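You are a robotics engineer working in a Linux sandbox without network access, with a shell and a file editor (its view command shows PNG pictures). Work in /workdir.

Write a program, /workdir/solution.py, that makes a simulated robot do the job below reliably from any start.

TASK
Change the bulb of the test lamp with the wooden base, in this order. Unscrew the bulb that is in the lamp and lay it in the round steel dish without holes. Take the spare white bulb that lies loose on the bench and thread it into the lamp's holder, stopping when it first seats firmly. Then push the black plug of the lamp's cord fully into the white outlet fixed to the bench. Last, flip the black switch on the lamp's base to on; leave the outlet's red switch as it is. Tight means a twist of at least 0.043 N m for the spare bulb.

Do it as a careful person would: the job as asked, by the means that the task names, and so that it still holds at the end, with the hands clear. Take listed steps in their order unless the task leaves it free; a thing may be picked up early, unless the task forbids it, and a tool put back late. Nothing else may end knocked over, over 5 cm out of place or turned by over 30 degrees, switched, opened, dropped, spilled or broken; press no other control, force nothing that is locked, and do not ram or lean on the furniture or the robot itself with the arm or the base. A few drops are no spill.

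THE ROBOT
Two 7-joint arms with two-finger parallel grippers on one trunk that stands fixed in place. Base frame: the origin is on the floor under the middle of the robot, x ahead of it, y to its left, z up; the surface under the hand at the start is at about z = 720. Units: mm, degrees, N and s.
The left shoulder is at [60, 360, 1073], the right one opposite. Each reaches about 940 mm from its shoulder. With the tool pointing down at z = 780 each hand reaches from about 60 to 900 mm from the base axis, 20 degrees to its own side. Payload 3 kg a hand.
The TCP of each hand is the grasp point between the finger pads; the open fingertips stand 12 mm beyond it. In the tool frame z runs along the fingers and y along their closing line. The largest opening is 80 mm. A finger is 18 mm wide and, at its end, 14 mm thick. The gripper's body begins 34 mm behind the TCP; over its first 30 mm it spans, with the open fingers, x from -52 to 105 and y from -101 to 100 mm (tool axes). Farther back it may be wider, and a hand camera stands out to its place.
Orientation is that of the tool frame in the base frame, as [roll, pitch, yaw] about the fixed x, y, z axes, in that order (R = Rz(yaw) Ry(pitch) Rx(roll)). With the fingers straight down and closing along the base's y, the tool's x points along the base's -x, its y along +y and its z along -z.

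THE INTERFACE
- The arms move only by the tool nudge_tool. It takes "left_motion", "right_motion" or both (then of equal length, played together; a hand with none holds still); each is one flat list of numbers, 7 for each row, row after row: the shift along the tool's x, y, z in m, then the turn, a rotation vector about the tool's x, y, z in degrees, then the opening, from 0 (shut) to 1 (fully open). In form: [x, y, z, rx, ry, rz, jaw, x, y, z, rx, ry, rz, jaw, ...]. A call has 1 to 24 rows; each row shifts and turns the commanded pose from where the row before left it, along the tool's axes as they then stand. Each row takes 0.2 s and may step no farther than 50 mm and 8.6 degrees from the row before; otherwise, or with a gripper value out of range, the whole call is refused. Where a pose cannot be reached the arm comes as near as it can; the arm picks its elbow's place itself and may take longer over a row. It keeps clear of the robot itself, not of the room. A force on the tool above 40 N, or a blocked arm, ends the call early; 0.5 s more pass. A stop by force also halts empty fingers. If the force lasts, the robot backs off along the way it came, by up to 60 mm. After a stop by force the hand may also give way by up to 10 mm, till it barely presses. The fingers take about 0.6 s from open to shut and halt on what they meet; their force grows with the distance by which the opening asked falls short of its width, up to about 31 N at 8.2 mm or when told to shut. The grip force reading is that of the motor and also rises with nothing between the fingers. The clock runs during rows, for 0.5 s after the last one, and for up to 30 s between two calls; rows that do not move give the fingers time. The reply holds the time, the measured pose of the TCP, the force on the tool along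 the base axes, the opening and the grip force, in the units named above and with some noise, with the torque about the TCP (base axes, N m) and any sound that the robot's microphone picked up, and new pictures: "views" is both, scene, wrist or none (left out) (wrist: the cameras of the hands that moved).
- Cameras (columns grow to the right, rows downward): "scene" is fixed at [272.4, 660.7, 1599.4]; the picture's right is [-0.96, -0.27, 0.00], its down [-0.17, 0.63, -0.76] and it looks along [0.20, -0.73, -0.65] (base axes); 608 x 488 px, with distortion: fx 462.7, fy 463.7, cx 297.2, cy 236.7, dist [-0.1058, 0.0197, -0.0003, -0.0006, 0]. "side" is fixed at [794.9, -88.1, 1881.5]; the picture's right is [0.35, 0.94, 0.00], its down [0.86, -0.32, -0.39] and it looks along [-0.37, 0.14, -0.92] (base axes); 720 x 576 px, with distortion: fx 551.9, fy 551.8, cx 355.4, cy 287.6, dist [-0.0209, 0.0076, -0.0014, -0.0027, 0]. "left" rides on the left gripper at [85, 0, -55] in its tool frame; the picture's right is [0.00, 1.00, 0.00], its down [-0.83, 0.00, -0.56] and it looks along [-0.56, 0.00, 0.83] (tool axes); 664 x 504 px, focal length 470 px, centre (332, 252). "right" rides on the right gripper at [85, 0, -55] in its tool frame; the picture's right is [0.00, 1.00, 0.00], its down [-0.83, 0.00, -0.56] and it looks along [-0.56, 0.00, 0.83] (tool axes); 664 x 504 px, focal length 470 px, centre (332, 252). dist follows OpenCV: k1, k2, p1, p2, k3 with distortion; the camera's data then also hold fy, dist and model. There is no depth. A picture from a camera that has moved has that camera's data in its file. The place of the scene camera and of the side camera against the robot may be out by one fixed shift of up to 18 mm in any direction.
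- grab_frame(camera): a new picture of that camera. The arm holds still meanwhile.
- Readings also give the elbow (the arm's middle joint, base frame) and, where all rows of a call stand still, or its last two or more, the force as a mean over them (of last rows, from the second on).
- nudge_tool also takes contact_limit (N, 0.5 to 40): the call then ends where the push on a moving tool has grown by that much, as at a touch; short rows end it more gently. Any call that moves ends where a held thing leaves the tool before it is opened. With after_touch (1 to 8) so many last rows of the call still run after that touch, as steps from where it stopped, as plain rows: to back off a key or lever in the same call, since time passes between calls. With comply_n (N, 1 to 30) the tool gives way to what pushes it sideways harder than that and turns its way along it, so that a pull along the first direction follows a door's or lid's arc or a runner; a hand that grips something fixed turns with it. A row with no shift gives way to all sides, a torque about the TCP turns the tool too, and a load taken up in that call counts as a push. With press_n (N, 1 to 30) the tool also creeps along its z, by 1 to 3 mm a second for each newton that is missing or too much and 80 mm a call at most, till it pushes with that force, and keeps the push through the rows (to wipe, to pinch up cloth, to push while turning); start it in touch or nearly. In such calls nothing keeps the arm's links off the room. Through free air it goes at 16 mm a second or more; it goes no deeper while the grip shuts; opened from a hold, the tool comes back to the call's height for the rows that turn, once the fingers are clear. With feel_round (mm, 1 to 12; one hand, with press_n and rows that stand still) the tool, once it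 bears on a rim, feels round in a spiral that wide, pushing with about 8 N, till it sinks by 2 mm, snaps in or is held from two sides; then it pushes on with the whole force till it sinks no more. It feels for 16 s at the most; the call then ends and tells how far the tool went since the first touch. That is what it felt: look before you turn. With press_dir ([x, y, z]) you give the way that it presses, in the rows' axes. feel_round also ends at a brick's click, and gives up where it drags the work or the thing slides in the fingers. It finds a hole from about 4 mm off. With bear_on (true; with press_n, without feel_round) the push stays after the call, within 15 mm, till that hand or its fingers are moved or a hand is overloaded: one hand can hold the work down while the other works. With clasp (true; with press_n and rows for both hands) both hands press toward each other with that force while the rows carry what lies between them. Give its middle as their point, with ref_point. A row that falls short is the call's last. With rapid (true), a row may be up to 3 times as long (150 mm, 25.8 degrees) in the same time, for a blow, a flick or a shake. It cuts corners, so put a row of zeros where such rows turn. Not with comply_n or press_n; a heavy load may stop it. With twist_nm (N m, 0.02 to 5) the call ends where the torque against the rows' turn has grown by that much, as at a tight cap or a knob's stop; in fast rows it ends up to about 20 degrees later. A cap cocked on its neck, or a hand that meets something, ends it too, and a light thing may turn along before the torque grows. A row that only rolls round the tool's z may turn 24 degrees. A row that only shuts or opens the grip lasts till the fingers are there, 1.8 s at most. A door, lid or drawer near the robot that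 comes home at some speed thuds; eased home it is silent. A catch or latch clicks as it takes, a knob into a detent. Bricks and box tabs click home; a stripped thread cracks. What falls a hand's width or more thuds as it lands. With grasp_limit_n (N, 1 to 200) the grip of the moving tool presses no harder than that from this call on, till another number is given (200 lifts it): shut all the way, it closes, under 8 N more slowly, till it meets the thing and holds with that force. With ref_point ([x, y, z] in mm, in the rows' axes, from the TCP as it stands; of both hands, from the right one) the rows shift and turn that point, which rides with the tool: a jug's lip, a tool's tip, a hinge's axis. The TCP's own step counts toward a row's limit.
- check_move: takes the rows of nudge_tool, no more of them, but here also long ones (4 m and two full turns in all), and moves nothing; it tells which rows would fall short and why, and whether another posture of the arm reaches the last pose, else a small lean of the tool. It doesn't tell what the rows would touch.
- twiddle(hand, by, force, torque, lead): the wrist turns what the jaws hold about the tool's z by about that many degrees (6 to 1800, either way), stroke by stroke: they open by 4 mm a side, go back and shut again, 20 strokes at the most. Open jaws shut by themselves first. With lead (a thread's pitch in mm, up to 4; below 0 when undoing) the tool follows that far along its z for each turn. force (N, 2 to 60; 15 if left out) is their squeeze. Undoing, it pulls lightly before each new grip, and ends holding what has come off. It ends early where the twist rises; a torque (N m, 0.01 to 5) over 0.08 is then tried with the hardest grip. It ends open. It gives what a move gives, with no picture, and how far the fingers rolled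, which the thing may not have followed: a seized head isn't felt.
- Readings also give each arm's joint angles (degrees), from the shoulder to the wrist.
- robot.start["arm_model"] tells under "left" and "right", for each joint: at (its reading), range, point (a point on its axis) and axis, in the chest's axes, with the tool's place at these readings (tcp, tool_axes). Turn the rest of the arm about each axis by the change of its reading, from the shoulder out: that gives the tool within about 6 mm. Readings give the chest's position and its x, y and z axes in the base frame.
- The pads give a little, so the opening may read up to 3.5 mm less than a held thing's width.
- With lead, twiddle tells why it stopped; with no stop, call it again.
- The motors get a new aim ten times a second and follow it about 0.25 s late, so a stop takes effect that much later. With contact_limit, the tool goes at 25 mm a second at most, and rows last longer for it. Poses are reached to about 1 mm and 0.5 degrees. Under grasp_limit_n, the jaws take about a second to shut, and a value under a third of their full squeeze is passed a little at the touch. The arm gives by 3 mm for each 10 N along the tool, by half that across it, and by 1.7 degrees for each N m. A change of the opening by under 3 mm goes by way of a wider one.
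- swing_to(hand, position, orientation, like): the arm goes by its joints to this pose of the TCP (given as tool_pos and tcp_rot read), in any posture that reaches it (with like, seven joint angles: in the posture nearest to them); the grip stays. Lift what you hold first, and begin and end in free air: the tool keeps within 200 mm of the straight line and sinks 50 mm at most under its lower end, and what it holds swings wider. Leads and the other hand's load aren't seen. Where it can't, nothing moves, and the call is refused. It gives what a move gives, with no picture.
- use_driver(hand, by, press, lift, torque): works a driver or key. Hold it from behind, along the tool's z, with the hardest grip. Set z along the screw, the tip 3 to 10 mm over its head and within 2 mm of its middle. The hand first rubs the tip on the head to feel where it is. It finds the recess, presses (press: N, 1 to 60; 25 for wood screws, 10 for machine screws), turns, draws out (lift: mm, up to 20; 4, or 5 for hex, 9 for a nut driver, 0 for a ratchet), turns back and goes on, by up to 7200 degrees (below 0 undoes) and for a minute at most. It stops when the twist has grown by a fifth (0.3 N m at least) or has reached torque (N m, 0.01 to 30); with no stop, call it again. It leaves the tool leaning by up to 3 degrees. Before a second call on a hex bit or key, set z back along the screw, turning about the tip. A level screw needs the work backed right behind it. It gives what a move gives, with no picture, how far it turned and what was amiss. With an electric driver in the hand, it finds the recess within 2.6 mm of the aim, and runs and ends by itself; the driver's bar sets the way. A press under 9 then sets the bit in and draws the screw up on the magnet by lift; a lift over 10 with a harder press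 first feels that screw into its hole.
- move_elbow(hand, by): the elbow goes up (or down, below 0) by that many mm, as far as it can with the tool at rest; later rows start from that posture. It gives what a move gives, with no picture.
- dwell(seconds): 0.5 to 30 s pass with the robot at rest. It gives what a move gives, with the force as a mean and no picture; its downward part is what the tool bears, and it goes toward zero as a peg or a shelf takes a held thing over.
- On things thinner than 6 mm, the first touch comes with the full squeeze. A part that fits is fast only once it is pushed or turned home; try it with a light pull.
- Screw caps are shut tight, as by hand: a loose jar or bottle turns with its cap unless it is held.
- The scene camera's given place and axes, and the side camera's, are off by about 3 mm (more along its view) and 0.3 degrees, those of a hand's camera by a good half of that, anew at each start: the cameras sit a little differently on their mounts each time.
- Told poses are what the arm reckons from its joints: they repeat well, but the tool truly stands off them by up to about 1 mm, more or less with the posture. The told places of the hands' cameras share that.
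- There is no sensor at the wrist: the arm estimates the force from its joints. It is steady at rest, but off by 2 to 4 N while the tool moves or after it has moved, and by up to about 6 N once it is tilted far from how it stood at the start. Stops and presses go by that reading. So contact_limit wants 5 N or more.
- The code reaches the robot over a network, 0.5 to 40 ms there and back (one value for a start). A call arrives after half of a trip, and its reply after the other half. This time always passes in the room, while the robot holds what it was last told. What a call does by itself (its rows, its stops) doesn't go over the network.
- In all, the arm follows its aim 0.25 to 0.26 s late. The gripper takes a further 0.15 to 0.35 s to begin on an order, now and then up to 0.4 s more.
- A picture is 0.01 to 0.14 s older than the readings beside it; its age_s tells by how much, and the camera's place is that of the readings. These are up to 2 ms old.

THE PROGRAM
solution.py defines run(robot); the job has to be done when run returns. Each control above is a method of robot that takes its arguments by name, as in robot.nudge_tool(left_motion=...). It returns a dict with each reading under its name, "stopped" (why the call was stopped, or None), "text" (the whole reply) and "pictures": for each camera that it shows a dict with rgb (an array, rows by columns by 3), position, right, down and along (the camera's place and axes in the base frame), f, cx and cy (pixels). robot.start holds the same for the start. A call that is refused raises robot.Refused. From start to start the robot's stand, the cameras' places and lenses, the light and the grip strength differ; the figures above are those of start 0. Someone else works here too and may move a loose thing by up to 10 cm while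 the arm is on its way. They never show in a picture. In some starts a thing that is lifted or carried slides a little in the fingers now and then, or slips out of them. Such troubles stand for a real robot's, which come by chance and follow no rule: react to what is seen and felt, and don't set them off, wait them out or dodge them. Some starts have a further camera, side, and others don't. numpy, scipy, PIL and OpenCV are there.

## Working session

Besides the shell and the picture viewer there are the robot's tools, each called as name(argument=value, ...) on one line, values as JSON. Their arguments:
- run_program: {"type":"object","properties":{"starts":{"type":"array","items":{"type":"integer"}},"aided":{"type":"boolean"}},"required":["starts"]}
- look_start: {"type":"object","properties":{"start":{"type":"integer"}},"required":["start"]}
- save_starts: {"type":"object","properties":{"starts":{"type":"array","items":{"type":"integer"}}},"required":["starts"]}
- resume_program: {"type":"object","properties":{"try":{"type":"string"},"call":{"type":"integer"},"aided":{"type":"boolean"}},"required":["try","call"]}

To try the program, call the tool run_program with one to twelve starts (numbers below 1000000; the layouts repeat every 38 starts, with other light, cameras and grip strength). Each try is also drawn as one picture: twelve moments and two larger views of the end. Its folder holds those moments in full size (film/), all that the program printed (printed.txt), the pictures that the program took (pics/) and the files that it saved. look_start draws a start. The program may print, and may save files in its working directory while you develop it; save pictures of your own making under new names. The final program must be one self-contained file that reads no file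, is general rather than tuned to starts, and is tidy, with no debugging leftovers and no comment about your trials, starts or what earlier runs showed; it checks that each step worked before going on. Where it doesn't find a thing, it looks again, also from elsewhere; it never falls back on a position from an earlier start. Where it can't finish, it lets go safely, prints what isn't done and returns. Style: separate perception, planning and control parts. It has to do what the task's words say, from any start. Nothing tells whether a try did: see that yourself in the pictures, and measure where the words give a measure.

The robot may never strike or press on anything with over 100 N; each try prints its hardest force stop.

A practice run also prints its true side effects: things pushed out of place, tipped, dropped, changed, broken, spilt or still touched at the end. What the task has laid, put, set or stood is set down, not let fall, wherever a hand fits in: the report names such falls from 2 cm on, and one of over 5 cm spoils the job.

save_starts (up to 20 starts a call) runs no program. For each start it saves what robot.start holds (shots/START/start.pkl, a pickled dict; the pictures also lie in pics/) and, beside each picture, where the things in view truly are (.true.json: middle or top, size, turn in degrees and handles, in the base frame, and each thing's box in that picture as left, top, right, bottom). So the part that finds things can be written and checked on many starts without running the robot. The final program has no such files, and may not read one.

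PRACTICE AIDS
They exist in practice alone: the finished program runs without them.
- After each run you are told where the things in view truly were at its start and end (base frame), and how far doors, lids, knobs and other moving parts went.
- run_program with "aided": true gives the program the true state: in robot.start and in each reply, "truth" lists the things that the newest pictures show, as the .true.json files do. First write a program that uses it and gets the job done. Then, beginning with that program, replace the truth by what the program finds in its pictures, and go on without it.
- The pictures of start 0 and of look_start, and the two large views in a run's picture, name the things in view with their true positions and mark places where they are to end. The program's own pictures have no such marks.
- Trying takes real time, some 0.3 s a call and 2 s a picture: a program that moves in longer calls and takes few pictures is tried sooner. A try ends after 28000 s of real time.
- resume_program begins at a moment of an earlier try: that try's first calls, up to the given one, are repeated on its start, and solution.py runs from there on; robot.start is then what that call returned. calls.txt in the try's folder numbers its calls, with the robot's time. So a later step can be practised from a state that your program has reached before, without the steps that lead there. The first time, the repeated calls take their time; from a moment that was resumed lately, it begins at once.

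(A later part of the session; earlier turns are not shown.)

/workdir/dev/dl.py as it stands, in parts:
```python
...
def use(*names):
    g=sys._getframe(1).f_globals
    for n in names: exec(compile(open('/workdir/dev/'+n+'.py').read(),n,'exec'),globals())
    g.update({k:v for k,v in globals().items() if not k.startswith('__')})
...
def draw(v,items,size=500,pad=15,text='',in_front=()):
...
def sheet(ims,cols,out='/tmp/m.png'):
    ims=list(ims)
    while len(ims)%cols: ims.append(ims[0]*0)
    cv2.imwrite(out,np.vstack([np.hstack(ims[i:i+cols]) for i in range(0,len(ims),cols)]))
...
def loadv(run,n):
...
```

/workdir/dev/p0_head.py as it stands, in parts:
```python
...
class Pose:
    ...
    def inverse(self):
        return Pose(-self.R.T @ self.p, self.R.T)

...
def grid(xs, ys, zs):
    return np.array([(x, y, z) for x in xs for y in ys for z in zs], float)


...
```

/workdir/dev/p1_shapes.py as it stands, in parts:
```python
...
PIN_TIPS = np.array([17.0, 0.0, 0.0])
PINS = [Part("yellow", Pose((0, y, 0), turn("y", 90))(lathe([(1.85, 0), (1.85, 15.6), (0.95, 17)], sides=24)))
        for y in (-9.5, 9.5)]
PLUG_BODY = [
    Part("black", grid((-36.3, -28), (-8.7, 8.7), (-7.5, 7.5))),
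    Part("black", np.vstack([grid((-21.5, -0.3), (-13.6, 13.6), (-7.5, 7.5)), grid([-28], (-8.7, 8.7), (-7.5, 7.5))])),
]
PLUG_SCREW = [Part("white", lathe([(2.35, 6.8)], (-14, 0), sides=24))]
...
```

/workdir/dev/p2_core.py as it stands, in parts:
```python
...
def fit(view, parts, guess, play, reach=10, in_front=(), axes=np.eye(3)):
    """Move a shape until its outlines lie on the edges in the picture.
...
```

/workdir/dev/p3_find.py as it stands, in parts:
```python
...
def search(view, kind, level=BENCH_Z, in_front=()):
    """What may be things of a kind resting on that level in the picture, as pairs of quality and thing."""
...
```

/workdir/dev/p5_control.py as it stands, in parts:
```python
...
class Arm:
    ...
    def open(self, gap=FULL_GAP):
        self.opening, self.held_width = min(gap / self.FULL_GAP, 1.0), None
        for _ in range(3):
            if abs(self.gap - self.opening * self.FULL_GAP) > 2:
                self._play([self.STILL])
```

run_program(starts=[18,19,20,21,22,23,24,25,26,27,28,29], aided=true)

```text
start 18: the program ran to its end; ended at 229 s after 244 calls; force stops 0; side effects: none; picture: runs/016_start18/film.png
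truly, at the start (base frame, mm): test lamp middle [695.0, -230.0, 751.0], turned -90.0 degrees; lamp bulb middle [700.0, -230.0, 812.0], turned -90.0 degrees; parts dish top [480.0, 90.0, 734.0], turned -90.0 degrees; black lamp plug middle [535.0, -159.0, 727.0], turned -150.0 degrees; bench outlet middle [907.0, -81.0, 927.0], turned -90.0 degrees; lamp switch middle [656.0, -230.0, 755.0], turned to -12.0 degrees (shut -12.0, open 12.0)
truly, at the end (base frame, mm): test lamp middle [697.0, -230.0, 751.0], turned -98.0 degrees; lamp bulb middle [477.0, 85.0, 758.0], turned -93.0 degrees; parts dish top [480.0, 90.0, 734.0], turned -90.0 degrees; black lamp plug middle [620.0, -50.0, 766.0], turned -90.0 degrees; bench outlet middle [907.0, -81.0, 927.0], turned -90.0 degrees; lamp switch middle [659.0, -225.0, 755.0], turned to 12.0 degrees (shut -12.0, open 12.0); spare bulb middle [701.0, -231.0, 812.0], turned 81.0 degrees; lamp cord middle [574.0, -238.0, 747.0]; outlet switch middle [620.0, -102.0, 759.0], turned to 12.0 degrees (shut -12.0, open 12.0); insulating tape roll middle [340.0, -350.0, 729.0], turned -90.0 degrees; kitchen scale tare button middle [684.0, -495.0, 739.0], slid to -0.0 (shut 0.0, open 2.0); kitchen scale middle [770.0, -440.0, 729.0], turned -90.0 degrees; steel parts dish middle [480.0, 90.0, 741.0], turned -90.0 degrees
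truly, parts that move: lamp switch turns from -12 (shut) to 12 (open) degrees: -12 at the start, -12 to 12 on the way, 12 at the end; outlet switch turns from -12 (shut) to 12 (open) degrees: 12 at the start, 12 to 12 on the way, 12 at the end; kitchen scale tare button slides from 0 (shut) to 2 (open) mm: -0 at the start, -0 to -0 on the way, -0 at the end; black-plug drawer slides from 0 (shut) to 117 (open) mm: 0 at the start, 0 to 0 on the way, 0 at the end; blue-plug drawer slides from 0 (shut) to 117 (open) mm: 0 at the start, 0 to 0 on the way, 0 at the end; grey-plug drawer slides from 0 (shut) to 117 (open) mm: 0 at the start, 0 to 0 on the way, 0 at the end; passed-goods drawer slides from 0 (shut) to 117 (open) mm: 0 at the start, 0 to 0 on the way, 0 at the end; green-plug drawer slides from 0 (shut) to 117 (open) mm: 0 at the start, 0 to 0 on the way, 0 at the end
Done: the old bulb lies in the dish, and the lamp is lit.
t=229 pics=90 calls=244 mount [ 84.3   1.1 -55.1]

start 19: the program ran to its end; ended at 233 s after 242 calls; force stops 0; side effects: none; picture: runs/016_start19/film.png
truly, at the start (base frame, mm): test lamp middle [695.0, -180.0, 751.0], turned -90.0 degrees; lamp bulb middle [700.0, -180.0, 812.0], turned -90.0 degrees; parts dish top [480.0, 140.0, 734.0], turned -90.0 degrees; black lamp plug middle [535.0, -109.0, 727.0], turned -150.0 degrees; bench outlet middle [907.0, -31.0, 927.0], turned -90.0 degrees; lamp switch middle [656.0, -180.0, 755.0], turned to -12.0 degrees (shut -12.0, open 12.0)
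truly, at the end (base frame, mm): test lamp middle [698.0, -177.0, 751.0], turned -97.0 degrees; lamp bulb middle [476.0, 143.0, 758.0], turned -98.0 degrees; parts dish top [480.0, 140.0, 734.0], turned -90.0 degrees; black lamp plug middle [620.0, 1.0, 766.0], turned -90.0 degrees; bench outlet middle [907.0, -31.0, 927.0], turned -90.0 degrees; lamp switch middle [661.0, -173.0, 755.0], turned to 12.0 degrees (shut -12.0, open 12.0); spare bulb middle [703.0, -178.0, 812.0], turned 81.0 degrees; lamp cord middle [576.0, -188.0, 747.0]; outlet switch middle [621.0, -52.0, 759.0], turned to 12.0 degrees (shut -12.0, open 12.0); insulating tape roll middle [340.0, -300.0, 729.0], turned -90.0 degrees; kitchen scale tare button middle [684.0, -445.0, 739.0], slid to -0.0 (shut 0.0, open 2.0); kitchen scale middle [770.0, -390.0, 729.0], turned -90.0 degrees; steel parts dish middle [480.0, 140.0, 741.0], turned -90.0 degrees
truly, parts that move: lamp switch turns from -12 (shut) to 12 (open) degrees: -12 at the start, -12 to 12 on the way, 12 at the end; outlet switch turns from -12 (shut) to 12 (open) degrees: 12 at the start, 12 to 12 on the way, 12 at the end; kitchen scale tare button slides from 0 (shut) to 2 (open) mm: -0 at the start, -0 to -0 on the way, -0 at the end; black-plug drawer slides from 0 (shut) to 117 (open) mm: 0 at the start, 0 to 0 on the way, 0 at the end; blue-plug drawer slides from 0 (shut) to 117 (open) mm: 0 at the start, 0 to 0 on the way, 0 at the end; grey-plug drawer slides from 0 (shut) to 117 (open) mm: 0 at the start, 0 to 0 on the way, 0 at the end; passed-goods drawer slides from 0 (shut) to 117 (open) mm: 0 at the start, 0 to 0 on the way, 0 at the end; green-plug drawer slides from 0 (shut) to 117 (open) mm: 0 at the start, 0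 to 0 on the way, 0 at the end
Done: the old bulb lies in the dish, and the lamp is lit.
t=233 pics=89 calls=242 mount [ 84.9   1.2 -57.4]

start 20: the program ran to its end; ended at 227 s after 241 calls; force stops 0; side effects: none; picture: runs/016_start20/film.png
truly, at the start (base frame, mm): test lamp middle [695.0, -230.0, 751.0], turned -90.0 degrees; lamp bulb middle [700.0, -230.0, 812.0], turned -90.0 degrees; parts dish top [480.0, 90.0, 734.0], turned -90.0 degrees; black lamp plug middle [535.0, -159.0, 727.0], turned -150.0 degrees; bench outlet middle [907.0, -81.0, 927.0], turned -90.0 degrees; lamp switch middle [656.0, -230.0, 755.0], turned to -12.0 degrees (shut -12.0, open 12.0)
truly, at the end (base frame, mm): test lamp middle [695.0, -229.0, 751.0], turned -98.0 degrees; lamp bulb middle [477.0, 85.0, 758.0], turned -91.0 degrees; parts dish top [480.0, 90.0, 734.0], turned -90.0 degrees; black lamp plug middle [620.0, -50.0, 766.0], turned -90.0 degrees; bench outlet middle [907.0, -81.0, 927.0], turned -90.0 degrees; lamp switch middle [658.0, -224.0, 755.0], turned to 12.0 degrees (shut -12.0, open 12.0); spare bulb middle [700.0, -230.0, 812.0], turned 81.0 degrees; lamp cord middle [572.0, -235.0, 747.0]; outlet switch middle [620.0, -102.0, 759.0], turned to 12.0 degrees (shut -12.0, open 12.0); insulating tape roll middle [340.0, -350.0, 729.0], turned -90.0 degrees; kitchen scale tare button middle [684.0, -495.0, 739.0], slid to -0.0 (shut 0.0, open 2.0); kitchen scale middle [770.0, -440.0, 729.0], turned -90.0 degrees; steel parts dish middle [480.0, 90.0, 741.0], turned -90.0 degrees
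truly, parts that move: lamp switch turns from -12 (shut) to 12 (open) degrees: -12 at the start, -12 to 12 on the way, 12 at the end; outlet switch turns from -12 (shut) to 12 (open) degrees: 12 at the start, 12 to 12 on the way, 12 at the end; kitchen scale tare button slides from 0 (shut) to 2 (open) mm: -0 at the start, -0 to -0 on the way, -0 at the end; black-plug drawer slides from 0 (shut) to 117 (open) mm: 0 at the start, 0 to 0 on the way, 0 at the end; blue-plug drawer slides from 0 (shut) to 117 (open) mm: 0 at the start, 0 to 0 on the way, 0 at the end; passed-goods drawer slides from 0 (shut) to 117 (open) mm: 0 at the start, 0 to 0 on the way, 0 at the end; grey-plug drawer slides from 0 (shut) to 117 (open) mm: 0 at the start, 0 to 0 on the way, 0 at the end; green-plug drawer slides from 0 (shut) to 117 (open) mm: 0 at the start, 0 to 0 on the way, 0 at the end
Done: the old bulb lies in the dish, and the lamp is lit.
t=227 pics=88 calls=241 mount [ 84.4  -1.5 -51.5]

start 21: the program ran to its end; ended at 238 s after 245 calls; force stops 0; side effects: none; picture: runs/016_start21/film.png
truly, at the start (base frame, mm): test lamp middle [695.0, -180.0, 751.0], turned -90.0 degrees; lamp bulb middle [700.0, -180.0, 812.0], turned -90.0 degrees; parts dish top [480.0, 140.0, 734.0], turned -90.0 degrees; black lamp plug middle [535.0, -109.0, 727.0], turned -150.0 degrees; bench outlet middle [907.0, -31.0, 927.0], turned -90.0 degrees; lamp switch middle [656.0, -180.0, 755.0], turned to -12.0 degrees (shut -12.0, open 12.0)
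truly, at the end (base frame, mm): test lamp middle [696.0, -179.0, 751.0], turned -98.0 degrees; lamp bulb middle [474.0, 143.0, 758.0], turned -90.0 degrees; parts dish top [480.0, 140.0, 734.0], turned -90.0 degrees; black lamp plug middle [620.0, 0.0, 766.0], turned -90.0 degrees; bench outlet middle [907.0, -31.0, 927.0], turned -90.0 degrees; lamp switch middle [659.0, -173.0, 755.0], turned to 12.0 degrees (shut -12.0, open 12.0); spare bulb middle [701.0, -180.0, 812.0], turned 81.0 degrees; lamp cord middle [573.0, -186.0, 747.0]; outlet switch middle [621.0, -52.0, 759.0], turned to 12.0 degrees (shut -12.0, open 12.0); insulating tape roll middle [340.0, -300.0, 729.0], turned -90.0 degrees; kitchen scale tare button middle [684.0, -445.0, 739.0], slid to -0.0 (shut 0.0, open 2.0); kitchen scale middle [770.0, -390.0, 729.0], turned -90.0 degrees; steel parts dish middle [480.0, 140.0, 741.0], turned -90.0 degrees
truly, parts that move: lamp switch turns from -12 (shut) to 12 (open) degrees: -12 at the start, -12 to 12 on the way, 12 at the end; outlet switch turns from -12 (shut) to 12 (open) degrees: 12 at the start, 12 to 12 on the way, 12 at the end; kitchen scale tare button slides from 0 (shut) to 2 (open) mm: -0 at the start, -0 to -0 on the way, -0 at the end; black-plug drawer slides from 0 (shut) to 117 (open) mm: 0 at the start, 0 to 0 on the way, 0 at the end; blue-plug drawer slides from 0 (shut) to 117 (open) mm: 0 at the start, 0 to 0 on the way, 0 at the end; grey-plug drawer slides from 0 (shut) to 117 (open) mm: 0 at the start, 0 to 0 on the way, 0 at the end; passed-goods drawer slides from 0 (shut) to 117 (open) mm: 0 at the start, 0 to 0 on the way, 0 at the end; green-plug drawer slides from 0 (shut) to 117 (open) mm: 0 at the start, 0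 to 0 on the way, 0 at the end
Done: the old bulb lies in the dish, and the lamp is lit.
t=238 pics=90 calls=245 mount [ 86.7   0.3 -53.8]

start 22: the program ran to its end; ended at 232 s after 239 calls; force stops 0; side effects: none; picture: runs/016_start22/film.png
truly, at the start (base frame, mm): test lamp middle [695.0, -230.0, 751.0], turned -90.0 degrees; lamp bulb middle [700.0, -230.0, 812.0], turned -90.0 degrees; parts dish top [480.0, 90.0, 734.0], turned -90.0 degrees; black lamp plug middle [535.0, -159.0, 727.0], turned -150.0 degrees; bench outlet middle [907.0, -81.0, 927.0], turned -90.0 degrees; lamp switch middle [656.0, -230.0, 755.0], turned to -12.0 degrees (shut -12.0, open 12.0)
truly, at the end (base frame, mm): test lamp middle [696.0, -229.0, 751.0], turned -103.0 degrees; lamp bulb middle [477.0, 94.0, 758.0], turned -97.0 degrees; parts dish top [480.0, 90.0, 734.0], turned -90.0 degrees; black lamp plug middle [620.0, -50.0, 766.0], turned -90.0 degrees; bench outlet middle [907.0, -81.0, 927.0], turned -90.0 degrees; lamp switch middle [659.0, -221.0, 755.0], turned to 12.0 degrees (shut -12.0, open 12.0); spare bulb middle [701.0, -230.0, 812.0], turned 76.0 degrees; lamp cord middle [568.0, -232.0, 747.0]; outlet switch middle [620.0, -102.0, 759.0], turned to 12.0 degrees (shut -12.0, open 12.0); insulating tape roll middle [340.0, -350.0, 729.0], turned -90.0 degrees; kitchen scale tare button middle [684.0, -495.0, 739.0], slid to -0.0 (shut 0.0, open 2.0); kitchen scale middle [770.0, -440.0, 729.0], turned -90.0 degrees; steel parts dish middle [480.0, 90.0, 741.0], turned -90.0 degrees
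truly, parts that move: lamp switch turns from -12 (shut) to 12 (open) degrees: -12 at the start, -12 to 12 on the way, 12 at the end; outlet switch turns from -12 (shut) to 12 (open) degrees: 12 at the start, 12 to 12 on the way, 12 at the end; kitchen scale tare button slides from 0 (shut) to 2 (open) mm: -0 at the start, -0 to -0 on the way, -0 at the end; black-plug drawer slides from 0 (shut) to 117 (open) mm: 0 at the start, 0 to 0 on the way, 0 at the end; blue-plug drawer slides from 0 (shut) to 117 (open) mm: 0 at the start, 0 to 0 on the way, 0 at the end; passed-goods drawer slides from 0 (shut) to 117 (open) mm: 0 at the start, 0 to 0 on the way, 0 at the end; grey-plug drawer slides from 0 (shut) to 117 (open) mm: 0 at the start, 0 to 0 on the way, 0 at the end; green-plug drawer slides from 0 (shut) to 117 (open) mm: 0 at the start, 0 to 0 on the way, 0 at the end
Done: the old bulb lies in the dish, and the lamp is lit.
t=232 pics=87 calls=239 mount [ 87.5  -1.  -54.7]

start 23: the program ran to its end; ended at 240 s after 254 calls; force stops 0; side effects: none; picture: runs/016_start23/film.png
truly, at the start (base frame, mm): test lamp middle [695.0, -180.0, 751.0], turned -90.0 degrees; lamp bulb middle [700.0, -180.0, 812.0], turned -90.0 degrees; parts dish top [480.0, 140.0, 734.0], turned -90.0 degrees; black lamp plug middle [535.0, -109.0, 727.0], turned -150.0 degrees; bench outlet middle [907.0, -31.0, 927.0], turned -90.0 degrees; lamp switch middle [656.0, -180.0, 755.0], turned to -12.0 degrees (shut -12.0, open 12.0)
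truly, at the end (base frame, mm): test lamp middle [696.0, -180.0, 751.0], turned -103.0 degrees; lamp bulb middle [477.0, 145.0, 758.0], turned -99.0 degrees; parts dish top [480.0, 140.0, 734.0], turned -90.0 degrees; black lamp plug middle [620.0, 0.0, 766.0], turned -90.0 degrees; bench outlet middle [907.0, -31.0, 927.0], turned -90.0 degrees; lamp switch middle [660.0, -171.0, 755.0], turned to 12.0 degrees (shut -12.0, open 12.0); spare bulb middle [701.0, -181.0, 812.0], turned 75.0 degrees; lamp cord middle [569.0, -184.0, 747.0]; outlet switch middle [621.0, -52.0, 759.0], turned to 12.0 degrees (shut -12.0, open 12.0); insulating tape roll middle [340.0, -300.0, 729.0], turned -90.0 degrees; kitchen scale tare button middle [684.0, -445.0, 739.0], slid to -0.0 (shut 0.0, open 2.0); kitchen scale middle [770.0, -390.0, 729.0], turned -90.0 degrees; steel parts dish middle [480.0, 140.0, 741.0], turned -90.0 degrees
truly, parts that move: lamp switch turns from -12 (shut) to 12 (open) degrees: -12 at the start, -12 to 12 on the way, 12 at the end; outlet switch turns from -12 (shut) to 12 (open) degrees: 12 at the start, 12 to 12 on the way, 12 at the end; kitchen scale tare button slides from 0 (shut) to 2 (open) mm: -0 at the start, -0 to -0 on the way, -0 at the end; black-plug drawer slides from 0 (shut) to 117 (open) mm: 0 at the start, 0 to 0 on the way, 0 at the end; blue-plug drawer slides from 0 (shut) to 117 (open) mm: 0 at the start, 0 to 0 on the way, 0 at the end; grey-plug drawer slides from 0 (shut) to 117 (open) mm: 0 at the start, 0 to 0 on the way, 0 at the end; passed-goods drawer slides from 0 (shut) to 117 (open) mm: 0 at the start, 0 to 0 on the way, 0 at the end; green-plug drawer slides from 0 (shut) to 117 (open) mm: 0 at the start, 0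 to 0 on the way, 0 at the end
Done: the old bulb lies in the dish, and the lamp is lit.
t=240 pics=95 calls=254 mount [ 82.7   1.3 -54.7]

start 24: the program ran to its end; ended at 229 s after 238 calls; force stops 0; side effects: none; picture: runs/016_start24/film.png
truly, at the start (base frame, mm): test lamp middle [695.0, -230.0, 751.0], turned -90.0 degrees; lamp bulb middle [700.0, -230.0, 812.0], turned -90.0 degrees; parts dish top [480.0, 90.0, 734.0], turned -90.0 degrees; black lamp plug middle [535.0, -159.0, 727.0], turned -150.0 degrees; bench outlet middle [907.0, -81.0, 927.0], turned -90.0 degrees; lamp switch middle [656.0, -230.0, 755.0], turned to -12.0 degrees (shut -12.0, open 12.0)
truly, at the end (base frame, mm): test lamp middle [695.0, -229.0, 751.0], turned -97.0 degrees; lamp bulb middle [477.0, 98.0, 758.0], turned -99.0 degrees; parts dish top [480.0, 90.0, 734.0], turned -90.0 degrees; black lamp plug middle [620.0, -49.0, 766.0], turned -90.0 degrees; bench outlet middle [907.0, -81.0, 927.0], turned -90.0 degrees; lamp switch middle [658.0, -225.0, 755.0], turned to 12.0 degrees (shut -12.0, open 12.0); spare bulb middle [700.0, -230.0, 812.0], turned 83.0 degrees; lamp cord middle [574.0, -239.0, 747.0]; outlet switch middle [620.0, -102.0, 759.0], turned to 12.0 degrees (shut -12.0, open 12.0); insulating tape roll middle [340.0, -350.0, 729.0], turned -90.0 degrees; kitchen scale tare button middle [684.0, -495.0, 739.0], slid to -0.0 (shut 0.0, open 2.0); kitchen scale middle [770.0, -440.0, 729.0], turned -90.0 degrees; steel parts dish middle [480.0, 90.0, 741.0], turned -90.0 degrees
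truly, parts that move: lamp switch turns from -12 (shut) to 12 (open) degrees: -12 at the start, -12 to 12 on the way, 12 at the end; outlet switch turns from -12 (shut) to 12 (open) degrees: 12 at the start, 12 to 12 on the way, 12 at the end; kitchen scale tare button slides from 0 (shut) to 2 (open) mm: -0 at the start, -0 to -0 on the way, -0 at the end; black-plug drawer slides from 0 (shut) to 117 (open) mm: 0 at the start, 0 to 0 on the way, 0 at the end; blue-plug drawer slides from 0 (shut) to 117 (open) mm: 0 at the start, 0 to 0 on the way, 0 at the end; grey-plug drawer slides from 0 (shut) to 117 (open) mm: 0 at the start, 0 to 0 on the way, 0 at the end; passed-goods drawer slides from 0 (shut) to 117 (open) mm: 0 at the start, 0 to 0 on the way, 0 at the end; green-plug drawer slides from 0 (shut) to 117 (open) mm: 0 at the start, 0 to 0 on the way, 0 at the end
Done: the old bulb lies in the dish, and the lamp is lit.
t=229 pics=87 calls=238 mount [ 85.    0.8 -55.9]

start 25: the program ran to its end; ended at 239 s after 243 calls; force stops 0; side effects: none; picture: runs/016_start25/film.png
truly, at the start (base frame, mm): test lamp middle [695.0, -180.0, 751.0], turned -90.0 degrees; lamp bulb middle [700.0, -180.0, 812.0], turned -90.0 degrees; parts dish top [480.0, 140.0, 734.0], turned -90.0 degrees; black lamp plug middle [535.0, -109.0, 727.0], turned -150.0 degrees; bench outlet middle [907.0, -31.0, 927.0], turned -90.0 degrees; lamp switch middle [656.0, -180.0, 755.0], turned to -12.0 degrees (shut -12.0, open 12.0)
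truly, at the end (base frame, mm): test lamp middle [698.0, -179.0, 751.0], turned -104.0 degrees; lamp bulb middle [478.0, 144.0, 758.0], turned -98.0 degrees; parts dish top [480.0, 140.0, 734.0], turned -90.0 degrees; black lamp plug middle [620.0, 0.0, 766.0], turned -90.0 degrees; bench outlet middle [907.0, -31.0, 927.0], turned -90.0 degrees; lamp switch middle [661.0, -171.0, 755.0], turned to 12.0 degrees (shut -12.0, open 12.0); spare bulb middle [703.0, -181.0, 812.0], turned 75.0 degrees; lamp cord middle [568.0, -183.0, 747.0]; outlet switch middle [621.0, -52.0, 759.0], turned to 12.0 degrees (shut -12.0, open 12.0); insulating tape roll middle [340.0, -300.0, 729.0], turned -90.0 degrees; kitchen scale tare button middle [684.0, -445.0, 739.0], slid to -0.0 (shut 0.0, open 2.0); kitchen scale middle [770.0, -390.0, 729.0], turned -90.0 degrees; steel parts dish middle [480.0, 140.0, 741.0], turned -90.0 degrees
truly, parts that move: lamp switch turns from -12 (shut) to 12 (open) degrees: -12 at the start, -12 to 12 on the way, 12 at the end; outlet switch turns from -12 (shut) to 12 (open) degrees: 12 at the start, 12 to 12 on the way, 12 at the end; kitchen scale tare button slides from 0 (shut) to 2 (open) mm: -0 at the start, -0 to -0 on the way, -0 at the end; black-plug drawer slides from 0 (shut) to 117 (open) mm: 0 at the start, 0 to 0 on the way, 0 at the end; blue-plug drawer slides from 0 (shut) to 117 (open) mm: 0 at the start, 0 to 0 on the way, 0 at the end; passed-goods drawer slides from 0 (shut) to 117 (open) mm: 0 at the start, 0 to 0 on the way, 0 at the end; grey-plug drawer slides from 0 (shut) to 117 (open) mm: 0 at the start, 0 to 0 on the way, 0 at the end; green-plug drawer slides from 0 (shut) to 117 (open) mm: 0 at the start, 0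 to 0 on the way, 0 at the end
Done: the old bulb lies in the dish, and the lamp is lit.
t=239 pics=89 calls=243 mount [ 83.8   0.6 -53.3]

start 26: the program ran to its end; ended at 258 s after 265 calls; force stops 0; side effects: none; picture: runs/016_start26/film.png
truly, at the start (base frame, mm): test lamp middle [695.0, -230.0, 751.0], turned -90.0 degrees; lamp bulb middle [700.0, -230.0, 812.0], turned -90.0 degrees; parts dish top [480.0, 90.0, 734.0], turned -90.0 degrees; black lamp plug middle [535.0, -159.0, 727.0], turned -150.0 degrees; bench outlet middle [907.0, -81.0, 927.0], turned -90.0 degrees; lamp switch middle [656.0, -230.0, 755.0], turned to -12.0 degrees (shut -12.0, open 12.0)
truly, at the end (base frame, mm): test lamp middle [696.0, -228.0, 751.0], turned -105.0 degrees; lamp bulb middle [478.0, 97.0, 758.0], turned -100.0 degrees; parts dish top [480.0, 90.0, 734.0], turned -90.0 degrees; black lamp plug middle [620.0, -49.0, 766.0], turned -90.0 degrees; bench outlet middle [907.0, -81.0, 927.0], turned -90.0 degrees; lamp switch middle [659.0, -219.0, 755.0], turned to 12.0 degrees (shut -12.0, open 12.0); spare bulb middle [701.0, -229.0, 812.0], turned 76.0 degrees; lamp cord middle [566.0, -229.0, 747.0]; outlet switch middle [621.0, -102.0, 759.0], turned to 12.0 degrees (shut -12.0, open 12.0); insulating tape roll middle [340.0, -350.0, 729.0], turned -90.0 degrees; kitchen scale tare button middle [684.0, -495.0, 739.0], slid to -0.0 (shut 0.0, open 2.0); kitchen scale middle [770.0, -440.0, 729.0], turned -90.0 degrees; steel parts dish middle [480.0, 90.0, 741.0], turned -90.0 degrees
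truly, parts that move: lamp switch turns from -12 (shut) to 12 (open) degrees: -12 at the start, -12 to 12 on the way, 12 at the end; outlet switch turns from -12 (shut) to 12 (open) degrees: 12 at the start, 12 to 12 on the way, 12 at the end; kitchen scale tare button slides from 0 (shut) to 2 (open) mm: -0 at the start, -0 to -0 on the way, -0 at the end; black-plug drawer slides from 0 (shut) to 117 (open) mm: 0 at the start, 0 to 0 on the way, 0 at the end; blue-plug drawer slides from 0 (shut) to 117 (open) mm: 0 at the start, 0 to 0 on the way, 0 at the end; passed-goods drawer slides from 0 (shut) to 117 (open) mm: 0 at the start, 0 to 0 on the way, 0 at the end; grey-plug drawer slides from 0 (shut) to 117 (open) mm: 0 at the start, 0 to 0 on the way, 0 at the end; green-plug drawer slides from 0 (shut) to 117 (open) mm: 0 at the start, 0 to 0 on the way, 0 at the end
Setback: the plug does not sit in the fingers as it should.
Done: the old bulb lies in the dish, and the lamp is lit.
t=258 pics=93 calls=265 mount [ 84.5   0.1 -53.9]

start 27: the program ran to its end; ended at 244 s after 256 calls; force stops 0; side effects: none; picture: runs/016_start27/film.png
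truly, at the start (base frame, mm): test lamp middle [695.0, -180.0, 751.0], turned -90.0 degrees; lamp bulb middle [700.0, -180.0, 812.0], turned -90.0 degrees; parts dish top [480.0, 140.0, 734.0], turned -90.0 degrees; black lamp plug middle [535.0, -109.0, 727.0], turned -150.0 degrees; bench outlet middle [907.0, -31.0, 927.0], turned -90.0 degrees; lamp switch middle [656.0, -180.0, 755.0], turned to -12.0 degrees (shut -12.0, open 12.0)
truly, at the end (base frame, mm): test lamp middle [697.0, -179.0, 751.0], turned -104.0 degrees; lamp bulb middle [477.0, 143.0, 758.0], turned -98.0 degrees; parts dish top [480.0, 140.0, 734.0], turned -90.0 degrees; black lamp plug middle [620.0, 1.0, 766.0], turned -90.0 degrees; bench outlet middle [907.0, -31.0, 927.0], turned -90.0 degrees; lamp switch middle [661.0, -170.0, 755.0], turned to 12.0 degrees (shut -12.0, open 12.0); spare bulb middle [702.0, -180.0, 812.0], turned 75.0 degrees; lamp cord middle [569.0, -185.0, 746.0]; outlet switch middle [621.0, -52.0, 759.0], turned to 12.0 degrees (shut -12.0, open 12.0); insulating tape roll middle [340.0, -300.0, 729.0], turned -90.0 degrees; kitchen scale tare button middle [684.0, -445.0, 739.0], slid to -0.0 (shut 0.0, open 2.0); kitchen scale middle [770.0, -390.0, 729.0], turned -90.0 degrees; steel parts dish middle [480.0, 140.0, 741.0], turned -90.0 degrees
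truly, parts that move: lamp switch turns from -12 (shut) to 12 (open) degrees: -12 at the start, -12 to 12 on the way, 12 at the end; outlet switch turns from -12 (shut) to 12 (open) degrees: 12 at the start, 12 to 12 on the way, 12 at the end; kitchen scale tare button slides from 0 (shut) to 2 (open) mm: -0 at the start, -0 to -0 on the way, -0 at the end; black-plug drawer slides from 0 (shut) to 117 (open) mm: 0 at the start, 0 to 0 on the way, 0 at the end; blue-plug drawer slides from 0 (shut) to 117 (open) mm: 0 at the start, 0 to 0 on the way, 0 at the end; grey-plug drawer slides from 0 (shut) to 117 (open) mm: 0 at the start, 0 to 0 on the way, 0 at the end; passed-goods drawer slides from 0 (shut) to 117 (open) mm: 0 at the start, 0 to 0 on the way, 0 at the end; green-plug drawer slides from 0 (shut) to 117 (open) mm: 0 at the start, 0 to 0 on the way, 0 at the end
Done: the old bulb lies in the dish, and the lamp is lit.
t=244 pics=96 calls=256 mount [ 85.9   1.3 -55.7]

start 28: the program ran to its end; ended at 234 s after 240 calls; force stops 0; side effects: none; picture: runs/016_start28/film.png
truly, at the start (base frame, mm): test lamp middle [695.0, -230.0, 751.0], turned -90.0 degrees; lamp bulb middle [700.0, -230.0, 812.0], turned -90.0 degrees; parts dish top [480.0, 90.0, 734.0], turned -90.0 degrees; black lamp plug middle [535.0, -159.0, 727.0], turned -150.0 degrees; bench outlet middle [907.0, -81.0, 927.0], turned -90.0 degrees; lamp switch middle [656.0, -230.0, 755.0], turned to -12.0 degrees (shut -12.0, open 12.0)
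truly, at the end (base frame, mm): test lamp middle [696.0, -230.0, 751.0], turned -97.0 degrees; lamp bulb middle [476.0, 95.0, 758.0], turned -96.0 degrees; parts dish top [480.0, 90.0, 734.0], turned -90.0 degrees; black lamp plug middle [620.0, -50.0, 766.0], turned -90.0 degrees; bench outlet middle [907.0, -81.0, 927.0], turned -90.0 degrees; lamp switch middle [659.0, -225.0, 755.0], turned to 12.0 degrees (shut -12.0, open 12.0); spare bulb middle [701.0, -231.0, 812.0], turned 78.0 degrees; lamp cord middle [575.0, -238.0, 747.0]; outlet switch middle [621.0, -102.0, 759.0], turned to 12.0 degrees (shut -12.0, open 12.0); insulating tape roll middle [340.0, -350.0, 729.0], turned -90.0 degrees; kitchen scale tare button middle [684.0, -495.0, 739.0], slid to -0.0 (shut 0.0, open 2.0); kitchen scale middle [770.0, -440.0, 729.0], turned -90.0 degrees; steel parts dish middle [480.0, 90.0, 741.0], turned -90.0 degrees
truly, parts that move: lamp switch turns from -12 (shut) to 12 (open) degrees: -12 at the start, -12 to 12 on the way, 12 at the end; outlet switch turns from -12 (shut) to 12 (open) degrees: 12 at the start, 12 to 12 on the way, 12 at the end; kitchen scale tare button slides from 0 (shut) to 2 (open) mm: -0 at the start, -0 to -0 on the way, -0 at the end; black-plug drawer slides from 0 (shut) to 117 (open) mm: 0 at the start, 0 to 0 on the way, 0 at the end; blue-plug drawer slides from 0 (shut) to 117 (open) mm: 0 at the start, 0 to 0 on the way, 0 at the end; passed-goods drawer slides from 0 (shut) to 117 (open) mm: 0 at the start, 0 to 0 on the way, 0 at the end; grey-plug drawer slides from 0 (shut) to 117 (open) mm: 0 at the start, 0 to 0 on the way, 0 at the end; green-plug drawer slides from 0 (shut) to 117 (open) mm: 0 at the start, 0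 to 0 on the way, 0 at the end
Done: the old bulb lies in the dish, and the lamp is lit.
t=234 pics=88 calls=240 mount [ 85.8  -1.2 -58.4]

start 29: the program ran to its end; ended at 227 s after 232 calls; force stops 0; side effects: none; picture: runs/016_start29/film.png
truly, at the start (base frame, mm): test lamp middle [695.0, -180.0, 751.0], turned -90.0 degrees; lamp bulb middle [700.0, -180.0, 812.0], turned -90.0 degrees; parts dish top [480.0, 140.0, 734.0], turned -90.0 degrees; black lamp plug middle [535.0, -109.0, 727.0], turned -150.0 degrees; bench outlet middle [907.0, -31.0, 927.0], turned -90.0 degrees; lamp switch middle [656.0, -180.0, 755.0], turned to -12.0 degrees (shut -12.0, open 12.0)
truly, at the end (base frame, mm): test lamp middle [695.0, -179.0, 751.0], turned -98.0 degrees; lamp bulb middle [475.0, 145.0, 758.0], turned -97.0 degrees; parts dish top [480.0, 140.0, 734.0], turned -90.0 degrees; black lamp plug middle [620.0, 0.0, 766.0], turned -90.0 degrees; bench outlet middle [907.0, -31.0, 927.0], turned -90.0 degrees; lamp switch middle [658.0, -174.0, 755.0], turned to 12.0 degrees (shut -12.0, open 12.0); spare bulb middle [700.0, -180.0, 812.0], turned 81.0 degrees; lamp cord middle [573.0, -186.0, 747.0]; outlet switch middle [621.0, -52.0, 759.0], turned to 12.0 degrees (shut -12.0, open 12.0); insulating tape roll middle [340.0, -300.0, 729.0], turned -90.0 degrees; kitchen scale tare button middle [684.0, -445.0, 739.0], slid to -0.0 (shut 0.0, open 2.0); kitchen scale middle [770.0, -390.0, 729.0], turned -90.0 degrees; steel parts dish middle [480.0, 140.0, 741.0], turned -90.0 degrees
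truly, parts that move: lamp switch turns from -12 (shut) to 12 (open) degrees: -12 at the start, -12 to 12 on the way, 12 at the end; outlet switch turns from -12 (shut) to 12 (open) degrees: 12 at the start, 12 to 12 on the way, 12 at the end; kitchen scale tare button slides from 0 (shut) to 2 (open) mm: -0 at the start, -0 to -0 on the way, -0 at the end; black-plug drawer slides from 0 (shut) to 117 (open) mm: 0 at the start, 0 to 0 on the way, 0 at the end; blue-plug drawer slides from 0 (shut) to 117 (open) mm: 0 at the start, 0 to 0 on the way, 0 at the end; passed-goods drawer slides from 0 (shut) to 117 (open) mm: 0 at the start, 0 to 0 on the way, 0 at the end; grey-plug drawer slides from 0 (shut) to 117 (open) mm: 0 at the start, 0 to 0 on the way, 0 at the end; green-plug drawer slides from 0 (shut) to 117 (open) mm: 0 at the start, 0 to 0 on the way, 0 at the end
Done: the old bulb lies in the dish, and the lamp is lit.
t=227 pics=84 calls=232 mount [ 84.6  -0.5 -54.7]
```

```bash
cd /workdir/runs; du -sh /workdir; df -h /workdir | tail -1; grep -n -B14 -A22 "Setback" 016_start26/log.txt | grep -v "chk" | cut -c1-170; for s in 18 19 20 21 22 23 24 25 27 28 29; do echo == $s $(awk '/>> screw_in/,/>> release/' 016_start$s/log.txt | grep "mv roll" | tail -7 | grep -o "Tz [-0-9.]*" | cut -c4- | tr '\n' ' '); done
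```

```text
3.0G	/workdir
/dev/vda        252G  4.4G   77G   6% /
336- 183.9 c197 >> grasp_plug _
337- 185.9 c198     mv open  [546.6, -148.3, 870.1] [179.6, -25.0, -180.0] F [0.2, -0.6, -0.4] Tz 0.19 g 44.7  
338- 185.9 c198 >> home_in plug _
339- 188.2 c199     mv move  [540.0, -165.7, 806.0] [180.0, -45.1, 119.7] F [0.0, 0.7, -0.4] Tz 0.11 g 44.7  
340- 188.2 c200    follow v79 ()  -> P[ 530.  -150.2  727.1] h120.5 t0.0
341- 189.4 c201     mv move  [538.1, -163.8, 761.8] [-179.9, -44.6, 120.9] F [0.8, -0.1, -1.3] Tz 0.11 g 44.7  
342- 192.5 c202     mv touch {'contact_limit': 8} [538.5, -164.9, 736.7] [-179.9, -45.1, 120.4] F [0.1, 0.4, -0.8] Tz 0.21 g 44.7  
343- 192.5 c202 >> take plug (_, _, _, _) 200 27.00
344- 194.1 c203     mv close {'grasp_limit_n': 200} [538.5, -164.9, 736.6] [-179.9, -45.1, 120.4] F [0.2, 0.3, -0.8] Tz 0.13 g 27.3  
345- 195.6 c204     mv move  [538.2, -164.7, 786.7] [-179.9, -45.1, 120.4] F [0.1, 1.1, -1.7] Tz 0.03 g 27.3  
346- 195.6 c204 >> enter_outlet
347- 195.6 c204 >> line_up_with_outlet (0, 0)
348- 195.6 c205       TRUE black lamp plug [535.0, -159.0, 778.0] -149.0 90
349- 195.6 c205    held_plug v80  -> None
350:Setback: the plug does not sit in the fingers as it should.
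351- 195.6 c205 >> let_go
352- 197.3 c206     mv move  [537.9, -165.1, 816.5] [-179.9, -45.1, 120.4] F [0.7, 1.5, -1.8] Tz -0.03 g 27.3  
354- 198.2 c208     mv move  [489.9, -200.3, 798.5] [179.9, -45.1, 120.4] F [0.7, -1.0, -1.9] Tz 0.07 g 27.3  
355- 198.2 c208 >> set_down P[ 490. -200.  738.] h120.4 t134.9
356- 199.5 c209     mv move  [490.4, -199.8, 759.0] [-179.9, -45.1, 120.4] F [-0.2, 0.4, -1.8] Tz -0.03 g 27.3  
357- 202.8 c210     mv touch {'contact_limit': 5} [491.0, -199.7, 736.8] [180.0, -45.1, 120.4] F [0.4, 0.5, -0.7] Tz 0.2 g 27.3 stopped in row 14 (right hand): the force 
358- 203.9 c211     mv touch {'contact_limit': 5} [490.8, -199.7, 736.8] [180.0, -45.1, 120.4] F [0.4, 0.5, -0.5] Tz 0.1 g 27.3 stopped in row 3 (right hand): the force o
359- 203.9 c211 >> release
360- 204.8 c212     mv open  [490.8, -199.7, 736.8] [180.0, -45.1, 120.4] F [0.5, 0.6, -0.8] Tz 0.11 g 41.4  
361- 206.3 c213     mv move  [508.5, -230.2, 772.1] [180.0, -45.1, 120.4] F [1.1, 0.8, -1.4] Tz 0.1 g 41.4  
362- 207.4 c214     mv open  [508.5, -230.3, 772.1] [180.0, -45.1, 120.4] F [1.1, 0.7, -1.5] Tz 0.11 g 80.1  
363- 207.4 c214 >> plug_in
364- 207.4 c214 >> pick_up_plug
365- 207.4 c214 >> home_in plug _
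366- 207.4 c214 >> look_round plug
367- 210.9 c215     mv move  [508.8, -99.5, 1229.8] [-179.8, -29.6, -179.8] F [-0.6, -0.7, -2.1] Tz 0.01 g 80.1  
368- 210.9 c216       TRUE black lamp plug [487.0, -193.0, 727.0] -145.0 90
369- 210.9 c216    recognise v81 lamp ()  -> P[ 701.9 -228.   720. ] h-14.8 t0.0
370- 210.9 c216    recognise v81 outlet ()  -> P[621.2 -48.6 720.1] h0.1 t0.0
371- 210.9 c216    recognise v81 dish ()  -> P[480.9  91.1 720.6] h0.0 t0.0
372- 210.9 c216    recognise v81 plug ()  -> P[ 481.8 -180.3  745.4] h126.2 t0.0
== 18 0.31 0.2 0.19 0.14 0.18 0.28 0.41
== 19 -0.05 -0.06 0.1 0.08 0.07 0.23 0.17
== 20 0.06 -0.05 0.04 -0.02 0.02 0.25 0.13
== 21 -0.09 -0.09 -0.12 -0.02 0.0 0.13 0.05
== 22 -0.04 -0.1 0.07 0.16 0.16 0.05 -0.08
== 23 -0.09 0.04 0.04 0.05 0.06 0.13 0.24
== 24 0.04 0.21 0.14 0.05 0.11 0.33 0.28
== 25 0.0 0.05 0.06 0.12 0.17 0.25 0.25
== 27 -0.22 -0.15 0.02 0.02 0.24 0.07 0.2
== 28 0.05 0.05 -0.01 0.13 -0.01 0.17 0.34
== 29 -0.13 -0.25 -0.08 -0.24 -0.11 -0.02 0.29
```

```bash
cd /workdir/dev && sed -n 373,395p ../runs/016_start26/log.txt | grep -v chk | cut -c1-150; cat > t_hp.py <<'EOF'
from dl import *; use('p0_head','p1_shapes','p2_core','p3_find')
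import re
np.set_printoptions(precision=1,suppress=True,linewidth=200)
ims=[]
for run in sorted(glob.glob('/workdir/runs/016_start*')):
    out=[]
    for l in open(run+'/log.txt'):
        m=re.search(r'held_plug v(\d+) ',l)
        if not m: continue
        v=loadv(run,int(m[1])); guess=v.tool@v.grip
        rough, s0 = fit(v, PINS + PLUG_BODY + PLUG_SCREW, guess, (5, 2, 5, 0.3, 8, 2), 20, axes=guess.R)
        roots = [rough(grid((-8, -0.5), (-14, 14), (-7, 7)))]
        pose, s = fit(v, PINS + PLUG_SCREW, rough, (3, 3, 3, 0.3, 5, 1), 3, roots, rough.R)
        out.append('%.2f/%.2f%s'%(s0,s,(v.tool.inverse()@pose)(PIN_TIPS)))
        if s<0.85: ims.append(draw(v,[(PINS+PLUG_SCREW,pose)],400,60,text='%.2f'%s,in_front=roots))
    print(run[-7:],*out[:5])
if ims: sheet(ims[:8],4)
EOF
python3 t_hp.py
```

```text
 214.6 c218     mv move  [496.9, -179.4, 888.1] [179.8, -25.5, -179.9] F [-0.5, -0.8, -0.1] Tz 0.22 g 80.1  
 214.6 c219    follow v82 ()  -> None
 214.6 c219    recognise v82 plug ()  -> P[ 481.9 -185.2  727.2] h125.3 t0.0
 214.6 c220 >> grasp_plug _
 216.1 c221     mv open  [496.5, -179.3, 888.0] [179.8, -25.4, -179.9] F [-0.2, -1.2, -0.3] Tz 0.16 g 45.1  
 216.1 c221 >> home_in plug _
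 218.3 c222     mv move  [491.7, -199.5, 805.9] [-179.8, -44.8, 125.1] F [-1.0, -1.1, -1.5] Tz 0.03 g 45.1  
 218.3 c223    follow v83 ()  -> P[ 481.5 -185.5  728.1] h125.0 t0.0
 219.5 c224     mv move  [490.7, -198.1, 761.9] [179.7, -45.3, 125.4] F [0.3, 0.0, -0.9] Tz 0.16 g 45.1  
 222.6 c225     mv touch {'contact_limit': 8} [491.4, -198.4, 737.5] [179.8, -44.7, 125.2] F [-1.2, 0.6, -1.6] Tz 0.01 g 45.1  
 222.6 c225 >> take plug (_, _, _, _) 200 27.00
 224.3 c226     mv close {'grasp_limit_n': 200} [491.4, -198.4, 737.4] [179.8, -44.7, 125.2] F [-1.2, 0.5, -1.9] Tz 0.08 g 27.3  
 225.8 c227     mv move  [490.8, -199.4, 786.5] [-179.7, -45.3, 124.8] F [-1.2, 0.5, -2.4] Tz -0.06 g 27.3  
 225.8 c227 >> enter_outlet
 225.8 c227 >> line_up_with_outlet (0, 0)
 225.8 c228       TRUE black lamp plug [487.0, -194.0, 777.0] -145.0 91
 225.8 c228    held_plug v84  -> P[ 480.9 -185.9  776.8] h124.7 t0.3
 225.8 c228 >> home_in outlet _
 229.4 c230     mv move  [610.1, -46.7, 829.4] [-179.7, 45.1, -179.9] F [-0.6, -1.3, 0.8] Tz -0.2 g 27.1  
 229.4 c231       TRUE black lamp plug [620.0, -46.0, 820.0] -90.0 5
start18 0.80/0.80[17.7  0.6 30.3] 0.91/0.99[18.3  0.5 29.8] 0.91/0.99[18.4  0.4 29.7] 0.90/0.98[18.5  0.5 29.7] 0.92/0.98[18.4  0.5 29.7]
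start19 0.91/0.99[17.3  0.9 29. ] 0.87/0.99[17.7  0.8 28.6] 0.86/0.99[17.8  0.7 28.6] 0.87/0.99[17.9  0.8 28.5] 0.87/0.99[17.9  0.8 28.4]
start20 0.75/0.79[16.6 -0.1 30.7] 0.86/1.00[17.4 -0.2 29.8] 0.86/0.99[17.4 -0.2 29.9] 0.84/0.99[17.5 -0.2 29.7] 0.86/0.99[17.4 -0.2 29.8]
start21 0.83/0.82[17.5  0.3 30.2] 0.81/0.98[18.3  0.3 29.5] 0.82/0.99[18.4  0.3 29.5] 0.82/0.98[18.4  0.3 29.4]
start22 0.79/0.81[16.9  0.  29.3] 0.81/0.99[17.6 -0.1 28.7] 0.78/0.98[17.8 -0.1 28.5] 0.79/0.97[17.7 -0.1 28.6] 0.80/0.98[17.8 -0.1 28.5]
start23 0.78/0.78[17.2  0.9 30.4] 0.80/0.97[21.5  0.4 31.4] 0.84/0.99[21.6  0.4 31.3] 0.84/0.99[21.5  0.4 31.4] 0.83/0.99[21.5  0.4 31.3]
start24 0.82/0.82[17.2  0.5 30.7] 0.85/0.99[17.5  0.3 30.4] 0.91/0.99[20.8  0.  32.1] 0.92/0.99[20.8  0.  32.1] 0.91/0.99[20.8  0.1 32.2]
start25 0.79/0.79[16.1  0.6 30.4] 0.83/0.99[16.9  0.5 29.6] 0.84/0.98[17.1  0.5 29.5] 0.83/0.98[17.1  0.5 29.5]
start26 0.74/0.69[17.7 -0.3 30.7] 0.76/0.80[16.9 -0.2 30.8] 0.85/0.99[20.5 -0.3 30.9] 0.85/0.97[20.5 -0.3 30.9] 0.85/0.97[20.6 -0.3 30.9]
start27 0.89/0.91[17.4  0.3 31.1] 0.87/0.99[17.9  0.3 30.6] 0.88/0.99[17.9  0.3 30.7] 0.87/0.99[18.   0.3 30.6] 0.89/0.99[18.   0.3 30.6]
start28 0.88/0.93[16.4  0.4 29.3] 0.86/1.00[21.6  0.1 30.2] 0.86/0.99[21.6  0.  30.1] 0.88/1.00[21.8 -0.  29.9] 0.86/1.00[21.7 -0.  29.9]
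start29 0.81/0.81[16.5  0.1 30.2] 0.88/0.97[19.3  0.1 29.5] 0.83/0.99[19.4  0.1 29.4] 0.85/0.99[19.5  0.1 29.3] 0.84/0.99[19.5  0.1 29.2]
```

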